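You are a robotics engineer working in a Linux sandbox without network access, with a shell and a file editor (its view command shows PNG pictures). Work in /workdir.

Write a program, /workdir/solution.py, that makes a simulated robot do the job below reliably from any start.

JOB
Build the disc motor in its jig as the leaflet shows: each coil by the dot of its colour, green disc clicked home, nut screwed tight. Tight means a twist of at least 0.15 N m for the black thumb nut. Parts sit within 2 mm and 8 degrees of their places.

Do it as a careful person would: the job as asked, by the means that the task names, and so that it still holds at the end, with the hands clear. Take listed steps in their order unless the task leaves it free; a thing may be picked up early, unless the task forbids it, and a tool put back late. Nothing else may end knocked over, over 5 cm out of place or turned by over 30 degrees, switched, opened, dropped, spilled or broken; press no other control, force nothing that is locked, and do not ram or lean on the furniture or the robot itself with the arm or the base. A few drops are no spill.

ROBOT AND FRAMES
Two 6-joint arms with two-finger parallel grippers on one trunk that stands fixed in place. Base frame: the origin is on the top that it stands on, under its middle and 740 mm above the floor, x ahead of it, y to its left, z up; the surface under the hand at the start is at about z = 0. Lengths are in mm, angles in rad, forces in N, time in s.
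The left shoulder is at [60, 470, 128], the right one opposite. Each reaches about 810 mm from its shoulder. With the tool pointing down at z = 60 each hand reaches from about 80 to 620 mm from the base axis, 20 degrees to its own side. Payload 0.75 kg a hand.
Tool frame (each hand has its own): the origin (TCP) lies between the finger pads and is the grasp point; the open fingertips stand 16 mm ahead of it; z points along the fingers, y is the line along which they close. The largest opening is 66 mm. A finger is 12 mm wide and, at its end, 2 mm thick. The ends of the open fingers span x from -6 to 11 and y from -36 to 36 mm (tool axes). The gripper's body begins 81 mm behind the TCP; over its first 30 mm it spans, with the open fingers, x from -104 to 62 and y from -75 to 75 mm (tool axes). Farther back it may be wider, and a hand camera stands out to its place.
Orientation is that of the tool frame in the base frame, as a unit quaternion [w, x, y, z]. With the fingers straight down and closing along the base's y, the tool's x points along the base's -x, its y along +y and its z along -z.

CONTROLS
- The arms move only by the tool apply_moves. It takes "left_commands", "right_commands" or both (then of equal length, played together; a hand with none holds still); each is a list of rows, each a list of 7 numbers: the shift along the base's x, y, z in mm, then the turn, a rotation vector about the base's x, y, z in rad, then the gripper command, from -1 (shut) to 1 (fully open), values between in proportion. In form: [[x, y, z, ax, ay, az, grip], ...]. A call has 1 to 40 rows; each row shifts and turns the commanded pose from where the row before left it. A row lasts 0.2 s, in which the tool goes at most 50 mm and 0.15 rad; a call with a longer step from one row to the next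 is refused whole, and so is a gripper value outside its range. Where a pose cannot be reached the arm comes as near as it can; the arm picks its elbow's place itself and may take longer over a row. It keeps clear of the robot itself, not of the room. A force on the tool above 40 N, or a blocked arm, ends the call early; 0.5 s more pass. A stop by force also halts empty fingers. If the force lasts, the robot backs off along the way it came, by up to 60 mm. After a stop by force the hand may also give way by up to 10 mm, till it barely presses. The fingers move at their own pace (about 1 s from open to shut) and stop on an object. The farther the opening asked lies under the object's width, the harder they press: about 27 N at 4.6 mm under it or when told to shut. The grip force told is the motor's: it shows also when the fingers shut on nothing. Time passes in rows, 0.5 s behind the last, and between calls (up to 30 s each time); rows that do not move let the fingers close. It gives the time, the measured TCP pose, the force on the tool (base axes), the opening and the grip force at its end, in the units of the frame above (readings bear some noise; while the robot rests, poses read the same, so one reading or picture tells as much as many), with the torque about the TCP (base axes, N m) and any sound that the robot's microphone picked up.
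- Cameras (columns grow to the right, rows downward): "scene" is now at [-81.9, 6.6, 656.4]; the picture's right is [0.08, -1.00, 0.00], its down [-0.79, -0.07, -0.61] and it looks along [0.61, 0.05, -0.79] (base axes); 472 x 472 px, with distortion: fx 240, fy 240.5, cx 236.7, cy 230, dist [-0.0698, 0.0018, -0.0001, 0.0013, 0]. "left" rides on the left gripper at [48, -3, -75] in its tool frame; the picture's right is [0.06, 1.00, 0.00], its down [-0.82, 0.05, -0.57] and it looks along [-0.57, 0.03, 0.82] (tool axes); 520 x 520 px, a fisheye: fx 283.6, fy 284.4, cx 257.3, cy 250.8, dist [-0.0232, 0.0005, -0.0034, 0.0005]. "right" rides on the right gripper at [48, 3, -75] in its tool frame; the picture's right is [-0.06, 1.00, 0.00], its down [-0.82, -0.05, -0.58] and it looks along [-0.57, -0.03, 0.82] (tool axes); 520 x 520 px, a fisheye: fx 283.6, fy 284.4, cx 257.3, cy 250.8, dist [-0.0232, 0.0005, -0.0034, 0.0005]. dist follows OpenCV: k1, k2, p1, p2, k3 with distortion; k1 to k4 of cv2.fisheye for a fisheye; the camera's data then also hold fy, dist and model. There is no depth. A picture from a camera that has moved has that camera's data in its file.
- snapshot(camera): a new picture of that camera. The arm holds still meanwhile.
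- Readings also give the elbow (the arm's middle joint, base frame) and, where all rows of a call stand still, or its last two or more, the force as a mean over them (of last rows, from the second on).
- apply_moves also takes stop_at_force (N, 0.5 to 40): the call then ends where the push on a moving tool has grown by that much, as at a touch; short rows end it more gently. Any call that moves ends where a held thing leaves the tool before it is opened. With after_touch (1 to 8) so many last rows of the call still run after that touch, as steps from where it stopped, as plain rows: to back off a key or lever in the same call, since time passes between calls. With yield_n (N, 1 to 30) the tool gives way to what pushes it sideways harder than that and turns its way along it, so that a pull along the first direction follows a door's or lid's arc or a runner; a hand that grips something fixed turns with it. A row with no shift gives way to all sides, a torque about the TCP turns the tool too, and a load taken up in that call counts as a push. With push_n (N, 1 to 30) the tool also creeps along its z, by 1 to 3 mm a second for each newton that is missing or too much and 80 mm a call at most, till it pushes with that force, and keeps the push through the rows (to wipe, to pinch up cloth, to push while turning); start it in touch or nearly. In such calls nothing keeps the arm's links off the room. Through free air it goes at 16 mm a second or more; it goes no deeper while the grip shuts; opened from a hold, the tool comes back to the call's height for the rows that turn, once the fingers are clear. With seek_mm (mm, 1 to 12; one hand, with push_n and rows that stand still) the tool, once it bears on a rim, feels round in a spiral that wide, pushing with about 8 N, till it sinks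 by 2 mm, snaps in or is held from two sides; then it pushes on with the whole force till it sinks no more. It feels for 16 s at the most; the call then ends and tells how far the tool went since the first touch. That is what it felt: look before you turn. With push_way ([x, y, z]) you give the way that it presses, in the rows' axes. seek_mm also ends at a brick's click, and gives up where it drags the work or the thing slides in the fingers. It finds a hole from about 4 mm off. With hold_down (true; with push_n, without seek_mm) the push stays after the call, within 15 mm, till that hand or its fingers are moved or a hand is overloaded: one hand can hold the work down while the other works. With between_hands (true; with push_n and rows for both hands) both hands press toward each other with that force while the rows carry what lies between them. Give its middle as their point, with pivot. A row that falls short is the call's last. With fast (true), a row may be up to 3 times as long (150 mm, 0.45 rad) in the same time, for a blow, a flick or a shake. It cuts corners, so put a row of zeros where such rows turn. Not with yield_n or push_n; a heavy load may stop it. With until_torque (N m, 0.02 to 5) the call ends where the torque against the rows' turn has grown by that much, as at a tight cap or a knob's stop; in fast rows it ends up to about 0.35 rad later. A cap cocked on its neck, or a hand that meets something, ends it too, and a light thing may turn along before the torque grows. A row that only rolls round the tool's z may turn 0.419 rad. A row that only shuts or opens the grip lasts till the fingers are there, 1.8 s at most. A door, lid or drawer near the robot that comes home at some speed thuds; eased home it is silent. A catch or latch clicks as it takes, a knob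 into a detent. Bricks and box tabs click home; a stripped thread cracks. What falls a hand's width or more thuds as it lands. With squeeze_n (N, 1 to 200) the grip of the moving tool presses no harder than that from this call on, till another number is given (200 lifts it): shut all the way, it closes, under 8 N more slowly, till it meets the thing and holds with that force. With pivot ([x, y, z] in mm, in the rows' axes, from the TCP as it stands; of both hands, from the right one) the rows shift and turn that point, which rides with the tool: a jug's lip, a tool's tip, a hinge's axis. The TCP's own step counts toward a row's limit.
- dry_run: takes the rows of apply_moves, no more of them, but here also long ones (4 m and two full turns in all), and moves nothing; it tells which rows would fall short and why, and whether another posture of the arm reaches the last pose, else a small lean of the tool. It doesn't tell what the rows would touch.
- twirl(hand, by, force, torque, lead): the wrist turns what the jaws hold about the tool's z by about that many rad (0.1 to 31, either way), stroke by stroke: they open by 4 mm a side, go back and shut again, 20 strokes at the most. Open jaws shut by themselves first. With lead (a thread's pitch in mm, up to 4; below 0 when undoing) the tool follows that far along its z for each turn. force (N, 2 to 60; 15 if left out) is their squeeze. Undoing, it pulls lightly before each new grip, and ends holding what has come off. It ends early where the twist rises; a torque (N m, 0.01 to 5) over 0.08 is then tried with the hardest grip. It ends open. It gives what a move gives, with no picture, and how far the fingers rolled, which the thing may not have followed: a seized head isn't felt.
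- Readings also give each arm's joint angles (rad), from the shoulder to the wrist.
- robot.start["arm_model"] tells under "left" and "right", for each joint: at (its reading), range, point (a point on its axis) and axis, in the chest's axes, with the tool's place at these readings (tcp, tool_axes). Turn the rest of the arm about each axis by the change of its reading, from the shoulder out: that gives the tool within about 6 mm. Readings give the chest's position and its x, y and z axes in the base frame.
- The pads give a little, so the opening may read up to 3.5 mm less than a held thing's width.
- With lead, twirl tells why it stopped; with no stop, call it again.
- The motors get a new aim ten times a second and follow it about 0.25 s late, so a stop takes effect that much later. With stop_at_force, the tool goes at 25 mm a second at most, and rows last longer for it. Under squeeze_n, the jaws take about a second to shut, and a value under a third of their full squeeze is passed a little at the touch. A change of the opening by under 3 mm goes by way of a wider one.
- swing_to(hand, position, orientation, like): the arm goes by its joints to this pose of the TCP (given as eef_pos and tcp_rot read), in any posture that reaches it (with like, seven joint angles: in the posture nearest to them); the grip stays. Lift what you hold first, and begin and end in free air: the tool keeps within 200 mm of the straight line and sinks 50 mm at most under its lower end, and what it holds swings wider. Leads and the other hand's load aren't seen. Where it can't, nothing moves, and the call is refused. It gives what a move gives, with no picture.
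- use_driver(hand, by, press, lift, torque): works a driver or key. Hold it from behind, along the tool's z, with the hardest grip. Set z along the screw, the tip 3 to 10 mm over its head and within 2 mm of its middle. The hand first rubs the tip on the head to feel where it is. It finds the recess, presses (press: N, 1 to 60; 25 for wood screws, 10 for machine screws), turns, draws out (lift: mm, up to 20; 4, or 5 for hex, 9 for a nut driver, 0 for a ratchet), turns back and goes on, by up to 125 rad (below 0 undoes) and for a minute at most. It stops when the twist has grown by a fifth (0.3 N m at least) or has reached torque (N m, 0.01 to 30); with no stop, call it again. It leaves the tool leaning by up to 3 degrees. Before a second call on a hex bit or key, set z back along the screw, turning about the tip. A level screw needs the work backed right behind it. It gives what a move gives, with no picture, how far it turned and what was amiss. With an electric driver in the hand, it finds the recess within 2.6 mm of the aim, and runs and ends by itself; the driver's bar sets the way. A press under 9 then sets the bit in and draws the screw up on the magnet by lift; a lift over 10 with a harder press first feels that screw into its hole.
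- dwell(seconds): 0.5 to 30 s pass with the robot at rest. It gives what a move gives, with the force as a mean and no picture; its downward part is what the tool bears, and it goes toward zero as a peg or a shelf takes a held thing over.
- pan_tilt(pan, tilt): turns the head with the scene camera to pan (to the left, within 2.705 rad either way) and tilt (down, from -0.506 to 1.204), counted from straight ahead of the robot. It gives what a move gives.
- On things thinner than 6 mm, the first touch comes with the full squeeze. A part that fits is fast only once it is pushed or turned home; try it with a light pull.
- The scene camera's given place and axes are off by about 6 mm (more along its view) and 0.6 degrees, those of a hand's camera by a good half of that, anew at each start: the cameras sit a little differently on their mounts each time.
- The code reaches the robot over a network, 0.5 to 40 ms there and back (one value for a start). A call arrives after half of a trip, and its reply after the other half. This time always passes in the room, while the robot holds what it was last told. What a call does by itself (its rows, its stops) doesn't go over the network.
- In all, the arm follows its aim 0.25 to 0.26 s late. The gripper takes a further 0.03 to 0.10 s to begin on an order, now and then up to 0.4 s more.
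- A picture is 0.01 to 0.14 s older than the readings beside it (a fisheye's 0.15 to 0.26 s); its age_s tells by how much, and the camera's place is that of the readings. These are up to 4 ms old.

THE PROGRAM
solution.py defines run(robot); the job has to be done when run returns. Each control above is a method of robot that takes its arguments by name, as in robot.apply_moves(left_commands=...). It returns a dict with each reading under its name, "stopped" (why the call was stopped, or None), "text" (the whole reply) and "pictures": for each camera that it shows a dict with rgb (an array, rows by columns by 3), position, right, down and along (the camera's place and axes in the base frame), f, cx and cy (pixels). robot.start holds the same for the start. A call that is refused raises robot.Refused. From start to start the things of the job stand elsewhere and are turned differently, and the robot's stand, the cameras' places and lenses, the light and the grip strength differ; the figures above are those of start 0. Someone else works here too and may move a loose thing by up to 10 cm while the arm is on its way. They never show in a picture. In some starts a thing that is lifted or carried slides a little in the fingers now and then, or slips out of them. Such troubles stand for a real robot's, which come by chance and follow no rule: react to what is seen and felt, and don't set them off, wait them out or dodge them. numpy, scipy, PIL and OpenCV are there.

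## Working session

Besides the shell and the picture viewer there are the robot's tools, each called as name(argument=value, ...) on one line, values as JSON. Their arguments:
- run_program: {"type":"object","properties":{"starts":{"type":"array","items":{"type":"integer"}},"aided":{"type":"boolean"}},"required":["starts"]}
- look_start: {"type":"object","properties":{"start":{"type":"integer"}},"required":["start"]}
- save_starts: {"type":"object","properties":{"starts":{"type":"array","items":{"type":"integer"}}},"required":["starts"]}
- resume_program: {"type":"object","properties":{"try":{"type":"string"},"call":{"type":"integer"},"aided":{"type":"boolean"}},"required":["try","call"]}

Start 0 reads:
time: 0.0
left_eef_pos: [318.3, 272.6, 300.9]
left_tcp_rot: [-0.008, 0.0, 1.0, 0.006]
left_wrist_force: [0.6, -0.3, 0.1]
left_moment: [0.03, -0.02, 0.02]
left_opening: 66.1
left_grasp_force: 0.0
left_joint angles: [0.653, -0.075, 0.0, 1.414, 0.0, 1.824, 0.651]
left_elbow: [89.9, 446.7, 432.0]
right_eef_pos: [394.8, -469.6, 202.3]
right_tcp_rot: [-0.01, 0.002, 1.0, -0.001]
right_wrist_force: [-0.9, -0.1, -0.4]
right_moment: [-0.01, 0.02, 0.02]
right_opening: 66.1
right_grasp_force: 0.0
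right_joint angles: [0.002, -0.065, 0.0, 1.733, -0.002, 1.492, 0.005]
right_elbow: [100.2, -470.1, 431.0]
chest position: [-0.1, 0.1, 127.9]
chest axes: [[1.0, 0.0, 0.0], [0.0, 1.0, 0.0], [0.0, 0.0, 1.0]]
head pan, tilt: [0.084, 0.913]
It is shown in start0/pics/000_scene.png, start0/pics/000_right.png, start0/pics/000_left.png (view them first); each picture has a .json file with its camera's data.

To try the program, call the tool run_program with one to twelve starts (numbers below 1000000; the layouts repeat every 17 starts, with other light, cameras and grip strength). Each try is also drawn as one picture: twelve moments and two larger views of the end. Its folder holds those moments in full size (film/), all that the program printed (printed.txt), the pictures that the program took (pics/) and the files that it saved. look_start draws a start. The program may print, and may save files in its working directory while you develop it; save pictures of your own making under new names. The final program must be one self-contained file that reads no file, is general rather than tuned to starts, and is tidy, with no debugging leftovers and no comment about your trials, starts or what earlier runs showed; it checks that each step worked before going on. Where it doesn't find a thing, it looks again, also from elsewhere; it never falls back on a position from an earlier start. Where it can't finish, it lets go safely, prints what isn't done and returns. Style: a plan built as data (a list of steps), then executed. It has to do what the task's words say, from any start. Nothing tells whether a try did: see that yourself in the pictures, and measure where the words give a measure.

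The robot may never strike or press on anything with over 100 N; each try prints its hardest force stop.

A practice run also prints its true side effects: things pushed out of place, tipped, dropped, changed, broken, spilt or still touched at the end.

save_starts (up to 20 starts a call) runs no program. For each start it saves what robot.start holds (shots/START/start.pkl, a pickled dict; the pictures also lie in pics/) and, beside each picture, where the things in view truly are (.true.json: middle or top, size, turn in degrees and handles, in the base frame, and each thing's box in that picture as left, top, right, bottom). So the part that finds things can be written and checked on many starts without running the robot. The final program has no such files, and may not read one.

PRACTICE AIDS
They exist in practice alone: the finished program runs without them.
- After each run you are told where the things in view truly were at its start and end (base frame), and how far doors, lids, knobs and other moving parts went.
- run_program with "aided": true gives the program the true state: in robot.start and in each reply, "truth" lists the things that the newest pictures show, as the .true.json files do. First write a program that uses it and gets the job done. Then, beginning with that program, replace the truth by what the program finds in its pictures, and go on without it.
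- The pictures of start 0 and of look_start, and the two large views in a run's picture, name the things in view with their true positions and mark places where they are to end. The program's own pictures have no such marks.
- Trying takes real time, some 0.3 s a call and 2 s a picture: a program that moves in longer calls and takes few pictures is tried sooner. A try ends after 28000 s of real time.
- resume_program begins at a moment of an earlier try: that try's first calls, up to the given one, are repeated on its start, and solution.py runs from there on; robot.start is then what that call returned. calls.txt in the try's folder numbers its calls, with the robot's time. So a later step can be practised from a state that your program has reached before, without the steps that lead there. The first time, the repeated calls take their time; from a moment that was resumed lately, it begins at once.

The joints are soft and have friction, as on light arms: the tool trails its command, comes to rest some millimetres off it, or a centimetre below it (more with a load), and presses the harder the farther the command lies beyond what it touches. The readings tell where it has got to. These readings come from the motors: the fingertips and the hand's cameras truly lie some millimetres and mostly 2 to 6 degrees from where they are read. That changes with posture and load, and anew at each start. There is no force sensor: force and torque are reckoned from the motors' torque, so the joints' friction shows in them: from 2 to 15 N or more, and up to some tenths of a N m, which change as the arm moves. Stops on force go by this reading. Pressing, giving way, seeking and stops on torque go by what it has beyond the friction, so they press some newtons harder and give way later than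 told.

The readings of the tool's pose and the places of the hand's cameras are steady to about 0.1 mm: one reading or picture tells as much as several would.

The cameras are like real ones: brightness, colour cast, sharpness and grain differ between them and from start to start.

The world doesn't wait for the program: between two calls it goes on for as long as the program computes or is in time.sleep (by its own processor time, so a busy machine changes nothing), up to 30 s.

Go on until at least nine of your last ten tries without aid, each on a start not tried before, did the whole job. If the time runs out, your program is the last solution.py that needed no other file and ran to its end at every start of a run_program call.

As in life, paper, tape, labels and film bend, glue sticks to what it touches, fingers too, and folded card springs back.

```bash
cd /workdir; ls -laR . | head -50; cat start0/pics/*.json | head -150; nproc; python3 -c "import cv2, scipy, numpy; print(cv2.__version__, scipy.__version__, numpy.__version__)"
```

```text
.:
total 16
drwxr-xr-x  4 agent agent 4096 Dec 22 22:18 .
drwxr-xr-x 22 root  root  4096 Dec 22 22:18 ..
drwxr-xr-x  2 agent agent 4096 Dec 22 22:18 pics
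drwxr-xr-x  3 agent agent 4096 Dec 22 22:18 start0

./pics:
total 8
drwxr-xr-x 2 agent agent 4096 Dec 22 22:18 .
drwxr-xr-x 4 agent agent 4096 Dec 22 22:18 ..

./start0:
total 12
drwxr-xr-x 3 agent agent 4096 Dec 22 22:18 .
drwxr-xr-x 4 agent agent 4096 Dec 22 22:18 ..
drwxr-xr-x 2 agent agent 4096 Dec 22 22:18 pics

./start0/pics:
total 956
drwxr-xr-x 2 agent agent   4096 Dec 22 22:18 .
drwxr-xr-x 3 agent agent   4096 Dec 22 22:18 ..
-rw-r--r-- 1 agent agent    270 Jan  1  1970 000_left.json
-rw-r--r-- 1 agent agent 340118 Jan  1  1970 000_left.png
-rw-r--r-- 1 agent agent    274 Jan  1  1970 000_right.json
-rw-r--r-- 1 agent agent 291626 Jan  1  1970 000_right.png
-rw-r--r-- 1 agent agent    271 Jan  1  1970 000_scene.json
-rw-r--r-- 1 agent agent 318688 Jan  1  1970 000_scene.png
{"position": [271.3, 269.9, 375.4], "right": [-0.0596, 0.9981, 0.0136], "down": [0.8261, 0.0416, 0.562], "along": [0.5604, 0.0447, -0.827], "f": 283.6, "cx": 257.3, "cy": 250.8, "fy": 284.4, "dist": [-0.0232, 0.0005, -0.0034, 0.0005], "model": "fisheye", "age_s": 0.234}{"position": [348.8, -466.8, 277.7], "right": [0.0627, 0.998, -0.0025], "down": [0.8273, -0.0506, 0.5594], "along": [0.5581, -0.0371, -0.8289], "f": 283.6, "cx": 257.3, "cy": 250.8, "fy": 284.4, "dist": [-0.0232, 0.0005, -0.0034, 0.0005], "model": "fisheye", "age_s": 0.182}{"position": [-81.9, 6.6, 656.4], "right": [0.0844, -0.9964, 0.0], "down": [-0.7881, -0.0668, -0.6119], "along": [0.6097, 0.0517, -0.791], "f": 240.0, "cx": 236.7, "cy": 230.0, "fy": 240.5, "dist": [-0.0698, 0.0018, -0.0001, 0.0013, 0], "model": "radial", "age_s": 0.018}2
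4.12.0 1.16.1 2.3.5
```

View /workdir/start0/pics/000_scene.png

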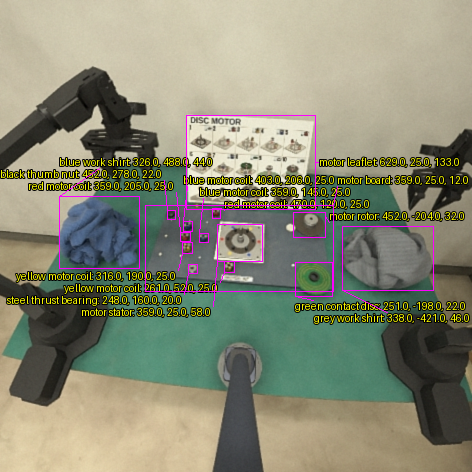

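View /workdir/start0/pics/000_right.png

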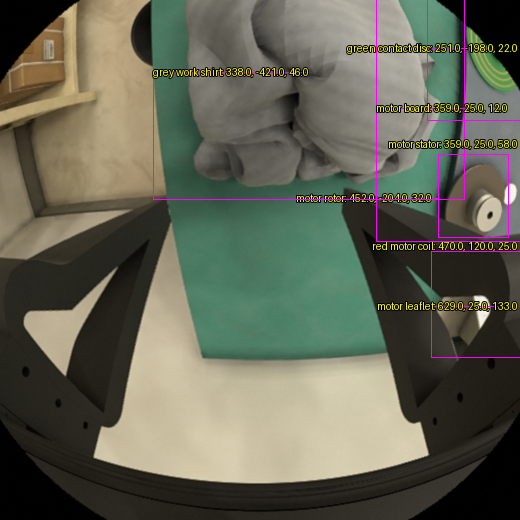

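View /workdir/start0/pics/000_left.png

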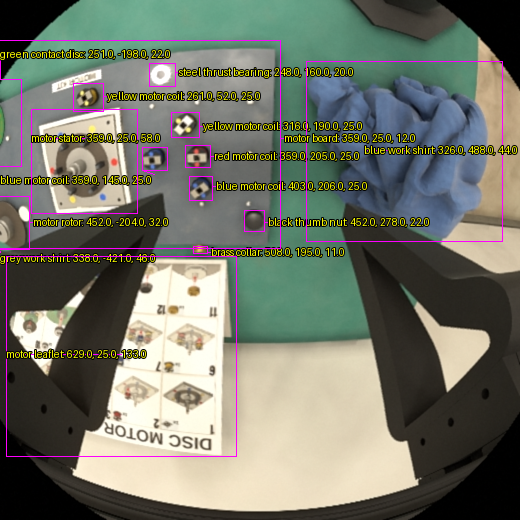

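save_starts(starts=[0,1,2,3,4,5,6,7,8,9,10,11,12,13,14,15,16])

```text
shots/0: start.pkl, pics/000_scene.true.json, pics/000_right.true.json, pics/000_left.true.json
shots/1: start.pkl, pics/000_scene.true.json, pics/000_right.true.json, pics/000_left.true.json
shots/2: start.pkl, pics/000_scene.true.json, pics/000_right.true.json, pics/000_left.true.json
shots/3: start.pkl, pics/000_scene.true.json, pics/000_right.true.json, pics/000_left.true.json
shots/4: start.pkl, pics/000_scene.true.json, pics/000_right.true.json, pics/000_left.true.json
shots/5: start.pkl, pics/000_scene.true.json, pics/000_right.true.json, pics/000_left.true.json
shots/6: start.pkl, pics/000_scene.true.json, pics/000_right.true.json, pics/000_left.true.json
shots/7: start.pkl, pics/000_scene.true.json, pics/000_right.true.json, pics/000_left.true.json
shots/8: start.pkl, pics/000_scene.true.json, pics/000_right.true.json, pics/000_left.true.json
shots/9: start.pkl, pics/000_scene.true.json, pics/000_right.true.json, pics/000_left.true.json
shots/10: start.pkl, pics/000_scene.true.json, pics/000_right.true.json, pics/000_left.true.json
shots/11: start.pkl, pics/000_scene.true.json, pics/000_right.true.json, pics/000_left.true.json
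shots/12: start.pkl, pics/000_scene.true.json, pics/000_right.true.json, pics/000_left.true.json
shots/13: start.pkl, pics/000_scene.true.json, pics/000_right.true.json, pics/000_left.true.json
shots/14: start.pkl, pics/000_scene.true.json, pics/000_right.true.json, pics/000_left.true.json
shots/15: start.pkl, pics/000_scene.true.json, pics/000_right.true.json, pics/000_left.true.json
shots/16: start.pkl, pics/000_scene.true.json, pics/000_right.true.json, pics/000_left.true.json
```

```bash
cd /workdir; ls -la shots/0 shots/0/pics; cat shots/0/pics/000_scene.true.json; echo; cat shots/0/pics/000_left.true.json; python3 -c "
import pickle
d=pickle.load(open('shots/0/start.pkl','rb'))
for k,v in d.items():
    if k=='pictures':
        for c,p in v.items(): print(c,{a:(b if a!='rgb' else b.shape) for a,b in p.items()})
    else: print(k,v)
"
```

```text
shots/0:
total 2256
drwxr-xr-x  3 agent agent    4096 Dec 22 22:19 .
drwxr-xr-x 19 agent agent    4096 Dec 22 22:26 ..
drwxr-xr-x  2 agent agent    4096 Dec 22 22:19 pics
-rw-r--r--  1 agent agent 2295781 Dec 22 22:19 start.pkl

shots/0/pics:
total 952
drwxr-xr-x 2 agent agent   4096 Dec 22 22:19 .
drwxr-xr-x 3 agent agent   4096 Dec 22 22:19 ..
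-rw-r--r-- 1 agent agent    270 Jan  1  1970 000_left.json
-rw-r--r-- 1 agent agent 327710 Jan  1  1970 000_left.png
-rw-r--r-- 1 agent agent   3104 Jan  1  1970 000_left.true.json
-rw-r--r-- 1 agent agent    274 Jan  1  1970 000_right.json
-rw-r--r-- 1 agent agent 294892 Jan  1  1970 000_right.png
-rw-r--r-- 1 agent agent   2885 Jan  1  1970 000_right.true.json
-rw-r--r-- 1 agent agent    271 Jan  1  1970 000_scene.json
-rw-r--r-- 1 agent agent 313300 Jan  1  1970 000_scene.png
-rw-r--r-- 1 agent agent   3116 Jan  1  1970 000_scene.true.json
{"time_s": 0.0, "things": [{"name": "red motor coil", "centre": [470.0, 120.0, 25.0], "size": [26.0, 24.0, 19.0], "yaw": 106.0, "tilt": 0, "foot_top_z": [15.0, 34.0], "box": [212, 208, 220, 218]}, {"name": "yellow motor coil", "centre": [316.0, 190.0, 25.0], "size": [26.0, 24.0, 19.0], "yaw": -45.0, "tilt": 0, "foot_top_z": [15.0, 34.0], "box": [182, 242, 192, 253]}, {"name": "blue motor coil", "centre": [359.0, 145.0, 25.0], "size": [26.0, 24.0, 19.0], "yaw": -90.0, "tilt": 0, "foot_top_z": [15.0, 34.0], "box": [199, 233, 208, 242]}, {"name": "red motor coil", "centre": [359.0, 205.0, 25.0], "size": [26.0, 24.0, 19.0], "yaw": -90.0, "tilt": 0, "foot_top_z": [15.0, 34.0], "box": [180, 232, 190, 241]}, {"name": "yellow motor coil", "centre": [261.0, 52.0, 25.0], "size": [26.0, 24.0, 19.0], "yaw": -68.0, "tilt": 0, "foot_top_z": [15.0, 34.0], "box": [224, 261, 234, 272]}, {"name": "blue motor coil", "centre": [403.0, 206.0, 25.0], "size": [26.0, 24.0, 19.0], "yaw": -55.0, "tilt": 0, "foot_top_z": [15.0, 34.0], "box": [183, 221, 192, 231]}, {"name": "steel thrust bearing", "centre": [248.0, 160.0, 20.0], "size": [26.0, 26.0, 9.0], "yaw": -72.0, "tilt": 0, "foot_top_z": [15.0, 24.0], "box": [188, 264, 197, 273]}, {"name": "motor rotor",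 "centre": [452.0, -204.0, 32.0], "size": [106.0, 106.0, 34.0], "yaw": -172.0, "tilt": 0, "foot_top_z": [15.0, 49.0], "box": [293, 212, 325, 237]}, {"name": "brass collar", "centre": [508.0, 195.0, 11.0], "size": [22.0, 22.0, 9.0], "yaw": 18.0, "tilt": 53, "foot_top_z": [-2.0, 25.0]}, {"name": "green contact disc", "centre": [251.0, -198.0, 22.0], "size": [106.0, 106.0, 13.0], "yaw": -105.0, "tilt": 0, "foot_top_z": [15.0, 28.0], "box": [295, 262, 332, 296]}, {"name": "black thumb nut", "centre": [452.0, 278.0, 22.0], "size": [28.0, 28.0, 14.0], "yaw": -38.0, "tilt": 0, "foot_top_z": [15.0, 29.0], "box": [167, 210, 175, 219]}, {"name": "grey work shirt", "centre": [338.0, -421.0, 46.0], "corners": [[251.0, -507.0, 70.0], [432.0, -522.0, 14.0], [418.0, -327.0, 5.0], [292.0, -304.0, 9.0]], "top_z": 141.0, "own_corners": [[433.0, -463.0, 2.0], [404.0, -445.0, 2.0], [435.0, -382.0, 31.0], [433.0, -394.0, 4.0]], "lies_open": 0.12, "neck": [280.0, -399.0, 80.0], "box": [342, 226, 433, 290]}, {"name": "blue work shirt", "centre": [326.0, 488.0, 44.0], "corners": [[237.0, 559.0, 3.0], [259.0, 344.0, 7.0], [434.0, 417.0, 10.0], [389.0, 563.0, 62.0]], "top_z": 145.0, "own_corners": [[233.0, 480.0, 3.0], [336.0, 505.0, 2.0], [245.0, 364.0, 12.0], [258.0, 547.0, 1.0]], "lies_open": 0.12, "neck": [434.0, 456.0, 5.0], "box": [59, 196, 139, 268]}, {"name": "motor stator", "centre": [359.0, 25.0, 58.0], "size": [132.0, 132.0, 86.0], "yaw": -90.0, "tilt": 0, "foot_top_z": [15.0, 101.0], "box": [217, 224, 262, 261]}, {"name": "motor board", "centre": [359.0, 25.0, 12.0], "size": [550.0, 280.0, 23.0], "yaw": -90.0, "tilt": 0, "foot_top_z": [0.0, 23.0], "box": [145, 205, 333, 291]}, {"name": "motor leaflet", "centre": [629.0, 25.0, 133.0], "size": [420.0, 193.0, 265.0], "yaw": -90.0, "tilt":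 0, "foot_top_z": [0.0, 265.0], "box": [186, 115, 315, 209]}]}
{"time_s": 0.0, "things": [{"name": "red motor coil", "centre": [470.0, 120.0, 25.0], "size": [26.0, 24.0, 19.0], "yaw": 106.0, "tilt": 0, "foot_top_z": [15.0, 34.0]}, {"name": "yellow motor coil", "centre": [316.0, 190.0, 25.0], "size": [26.0, 24.0, 19.0], "yaw": -45.0, "tilt": 0, "foot_top_z": [15.0, 34.0], "box": [171, 112, 199, 137]}, {"name": "blue motor coil", "centre": [359.0, 145.0, 25.0], "size": [26.0, 24.0, 19.0], "yaw": -90.0, "tilt": 0, "foot_top_z": [15.0, 34.0], "box": [142, 147, 167, 170]}, {"name": "red motor coil", "centre": [359.0, 205.0, 25.0], "size": [26.0, 24.0, 19.0], "yaw": -90.0, "tilt": 0, "foot_top_z": [15.0, 34.0], "box": [185, 145, 210, 167]}, {"name": "yellow motor coil", "centre": [261.0, 52.0, 25.0], "size": [26.0, 24.0, 19.0], "yaw": -68.0, "tilt": 0, "foot_top_z": [15.0, 34.0], "box": [73, 83, 103, 111]}, {"name": "blue motor coil", "centre": [403.0, 206.0, 25.0], "size": [26.0, 24.0, 19.0], "yaw": -55.0, "tilt": 0, "foot_top_z": [15.0, 34.0], "box": [189, 176, 212, 200]}, {"name": "steel thrust bearing", "centre": [248.0, 160.0, 20.0], "size": [26.0, 26.0, 9.0], "yaw": -72.0, "tilt": 0, "foot_top_z": [15.0, 24.0], "box": [149, 63, 175, 86]}, {"name": "motor rotor", "centre": [452.0, -204.0, 32.0], "size": [106.0, 106.0, 34.0], "yaw": -172.0, "tilt": 0, "foot_top_z": [15.0, 49.0], "box": [-10, 196, 29, 249]}, {"name": "brass collar", "centre": [508.0, 195.0, 11.0], "size": [22.0, 22.0, 9.0], "yaw": 18.0, "tilt": 53, "foot_top_z": [-2.0, 25.0], "box": [193, 246, 207, 253]}, {"name": "green contact disc", "centre": [251.0, -198.0, 22.0], "size": [106.0, 106.0, 13.0], "yaw": -105.0, "tilt": 0, "foot_top_z": [15.0, 28.0], "box": [-37, 79, 21, 166]}, {"name": "black thumb nut", "centre":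 [452.0, 278.0, 22.0], "size": [28.0, 28.0, 14.0], "yaw": -38.0, "tilt": 0, "foot_top_z": [15.0, 29.0], "box": [244, 210, 264, 231]}, {"name": "grey work shirt", "centre": [338.0, -421.0, 46.0], "corners": [[251.0, -507.0, 70.0], [432.0, -522.0, 14.0], [418.0, -327.0, 5.0], [292.0, -304.0, 9.0]], "top_z": 141.0, "own_corners": [[433.0, -463.0, 2.0], [404.0, -445.0, 2.0], [435.0, -382.0, 31.0], [433.0, -394.0, 4.0]], "lies_open": 0.12, "neck": [280.0, -399.0, 80.0], "box": [-53, 125, -6, 228]}, {"name": "blue work shirt", "centre": [326.0, 488.0, 44.0], "corners": [[237.0, 559.0, 3.0], [259.0, 344.0, 7.0], [434.0, 417.0, 10.0], [389.0, 563.0, 62.0]], "top_z": 145.0, "own_corners": [[233.0, 480.0, 3.0], [336.0, 505.0, 2.0], [245.0, 364.0, 12.0], [258.0, 547.0, 1.0]], "lies_open": 0.12, "neck": [434.0, 456.0, 5.0], "box": [306, 61, 502, 241]}, {"name": "motor stator", "centre": [359.0, 25.0, 58.0], "size": [132.0, 132.0, 86.0], "yaw": -90.0, "tilt": 0, "foot_top_z": [15.0, 101.0], "box": [31, 109, 137, 213]}, {"name": "motor board", "centre": [359.0, 25.0, 12.0], "size": [550.0, 280.0, 23.0], "yaw": -90.0, "tilt": 0, "foot_top_z": [0.0, 23.0], "box": [-46, 40, 280, 248]}, {"name": "motor leaflet", "centre": [629.0, 25.0, 133.0], "size": [420.0, 193.0, 265.0], "yaw": -90.0, "tilt": 0, "foot_top_z": [0.0, 265.0], "box": [6, 256, 236, 456]}]}stopped None
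text time: 0.0
left_eef_pos: [318.3, 272.6, 300.9]
left_tcp_rot: [-0.008, 0.0, 1.0, 0.006]
left_wrist_force: [0.6, -0.3, 0.1]
left_moment: [0.03, -0.02, 0.02]
left_opening: 66.1
left_grasp_force: 0.0
left_joint angles: [0.653, -0.075, 0.0, 1.414, 0.0, 1.824, 0.651]
left_elbow: [89.9, 446.7, 432.0]
right_eef_pos: [394.8, -469.6, 202.3]
right_tcp_rot: [-0.01, 0.002, 1.0, -0.001]
right_wrist_force: [-0.9, -0.1, -0.4]
right_moment: [-0.01, 0.02, 0.02]
right_opening: 66.1
right_grasp_force: 0.0
right_joint angles: [0.002, -0.065, 0.0, 1.733, -0.002, 1.492, 0.005]
right_elbow: [100.2, -470.1, 431.0]
chest position: [-0.1, 0.1, 127.9]
chest axes: [[1.0, 0.0, 0.0], [0.0, 1.0, 0.0], [0.0, 0.0, 1.0]]
head pan, tilt: [0.084, 0.913]
time 0.0
left_eef_pos [318.3, 272.6, 300.9]
left_tcp_rot [-0.008, 0.0, 1.0, 0.006]
left_wrist_force [0.6, -0.3, 0.1]
left_moment [0.03, -0.02, 0.02]
left_opening 66.1
left_grasp_force 0.0
left_joint angles [0.653, -0.075, 0.0, 1.414, 0.0, 1.824, 0.651]
left_elbow [89.9, 446.7, 432.0]
right_eef_pos [394.8, -469.6, 202.3]
right_tcp_rot [-0.01, 0.002, 1.0, -0.001]
right_wrist_force [-0.9, -0.1, -0.4]
right_moment [-0.01, 0.02, 0.02]
right_opening 66.1
right_grasp_force 0.0
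right_joint angles [0.002, -0.065, 0.0, 1.733, -0.002, 1.492, 0.005]
right_elbow [100.2, -470.1, 431.0]
chest position [-0.1, 0.1, 127.9]
chest axes [[1.0, 0.0, 0.0], [0.0, 1.0, 0.0], [0.0, 0.0, 1.0]]
head pan, tilt [0.084, 0.913]
scene {'position': array([-81.9,   6.6, 656.4]), 'right': array([ 0.0844, -0.9964,  0.    ]), 'down': array([-0.7881, -0.0668, -0.6119]), 'along': array([ 0.6097,  0.0517, -0.791 ]), 'f': 240.0, 'cx': 236.7, 'cy': 230.0, 'fy': 240.5, 'dist': array([-0.0698,  0.0018, -0.0001,  0.0013,  0.    ]), 'model': 'radial', 'age_s': 0.018, 'rgb': (472, 472, 3)}
right {'position': array([ 348.8, -466.8,  277.7]), 'right': array([ 0.0627,  0.998 , -0.0025]), 'down': array([ 0.8273, -0.0506,  0.5594]), 'along': array([ 0.5581, -0.0371, -0.8289]), 'f': 283.6, 'cx': 257.3, 'cy': 250.8, 'fy': 284.4, 'dist': array([-0.0232,  0.0005, -0.0034,  0.0005]), 'model': 'fisheye', 'age_s': 0.182, 'rgb': (520, 520, 3)}
left {'position': array([271.3, 269.9, 375.4]), 'right': array([-0.0596,  0.9981,  0.0136]), 'down': array([0.8261, 0.0416, 0.562 ]), 'along': array([ 0.5604,  0.0447, -0.827 ]), 'f': 283.6, 'cx': 257.3, 'cy': 250.8, 'fy': 284.4, 'dist': array([-0.0232,  0.0005, -0.0034,  0.0005]), 'model': 'fisheye', 'age_s': 0.234, 'rgb': (520, 520, 3)}
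arm_model {'left': {'at': [0.65258, -0.07418, 0.0, 1.41319, 0.00035, 1.82369, 0.65153], 'range': [[-3.05433, 3.05433], [-1.81514, 1.22173], [0.0, 0.0], [0.03491, 3.10669], [-3.05433, 3.05433], [-1.8326, 2.19911], [-3.05433, 3.05433]], 'point': [[60.0, 470.0, -48.0], [60.0, 470.0, 0.0], [60.0, 470.0, 0.0], [89.5, 447.4, 303.6], [244.2, 329.2, 349.6], [321.5, 270.1, 372.5], [319.7, 271.4, 267.8]], 'axis': [[0.0, 0.0, -1.0], [0.6073, 0.7945, 0.0], [0.0, 0.0, 0.0], [0.6073, 0.7945, 0.0], [-0.7732, 0.5911, -0.2297], [0.6073, 0.7944, -0.0003], [0.017, -0.0126, 0.9998]], 'slides': [False, False, False, False, False, False, False], 'tcp': [318.2, 272.6, 172.8], 'tool_axes': [[-0.9999, 0.0002, 0.0162], [0.0004, 0.9999, 0.0126], [-0.0162, 0.0126, -0.9998]]}, 'right': {'at': [0.00227, -0.06458, 0.0, 1.73311, -0.0014, 1.49278, 0.00471], 'range': [[-3.05433, 3.05433], [-1.81514, 1.22173], [0.0, 0.0], [0.03491, 3.10669], [-3.05433, 3.05433], [-1.8326, 2.19911], [-3.05433, 3.05433]], 'point': [[60.0, -470.0, -48.0], [60.0, -470.0, 0.0], [60.0, -470.0, 0.0], [100.1, -469.9, 303.3], [299.1, -469.4, 283.7], [398.6, -469.2, 274.0], [396.6, -469.4, 169.3]], 'axis': [[0.0, 0.0, 1.0], [-0.0023, 1.0, 0.0], [0.0, 0.0, 0.0], [-0.0023, 1.0, 0.0], [0.9952, 0.0023, -0.0976], [-0.0025, 1.0, -0.0014], [-0.0196, -0.0014, -0.9998]], 'slides': [False, False, False, False, False, False, False], 'tcp': [394.8, -469.5, 74.3], 'tool_axes': [[-0.9998, 0.0031, 0.0188], [0.0031, 1.0, -0.0015], [-0.0188, -0.0014, -0.9998]]}}
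```

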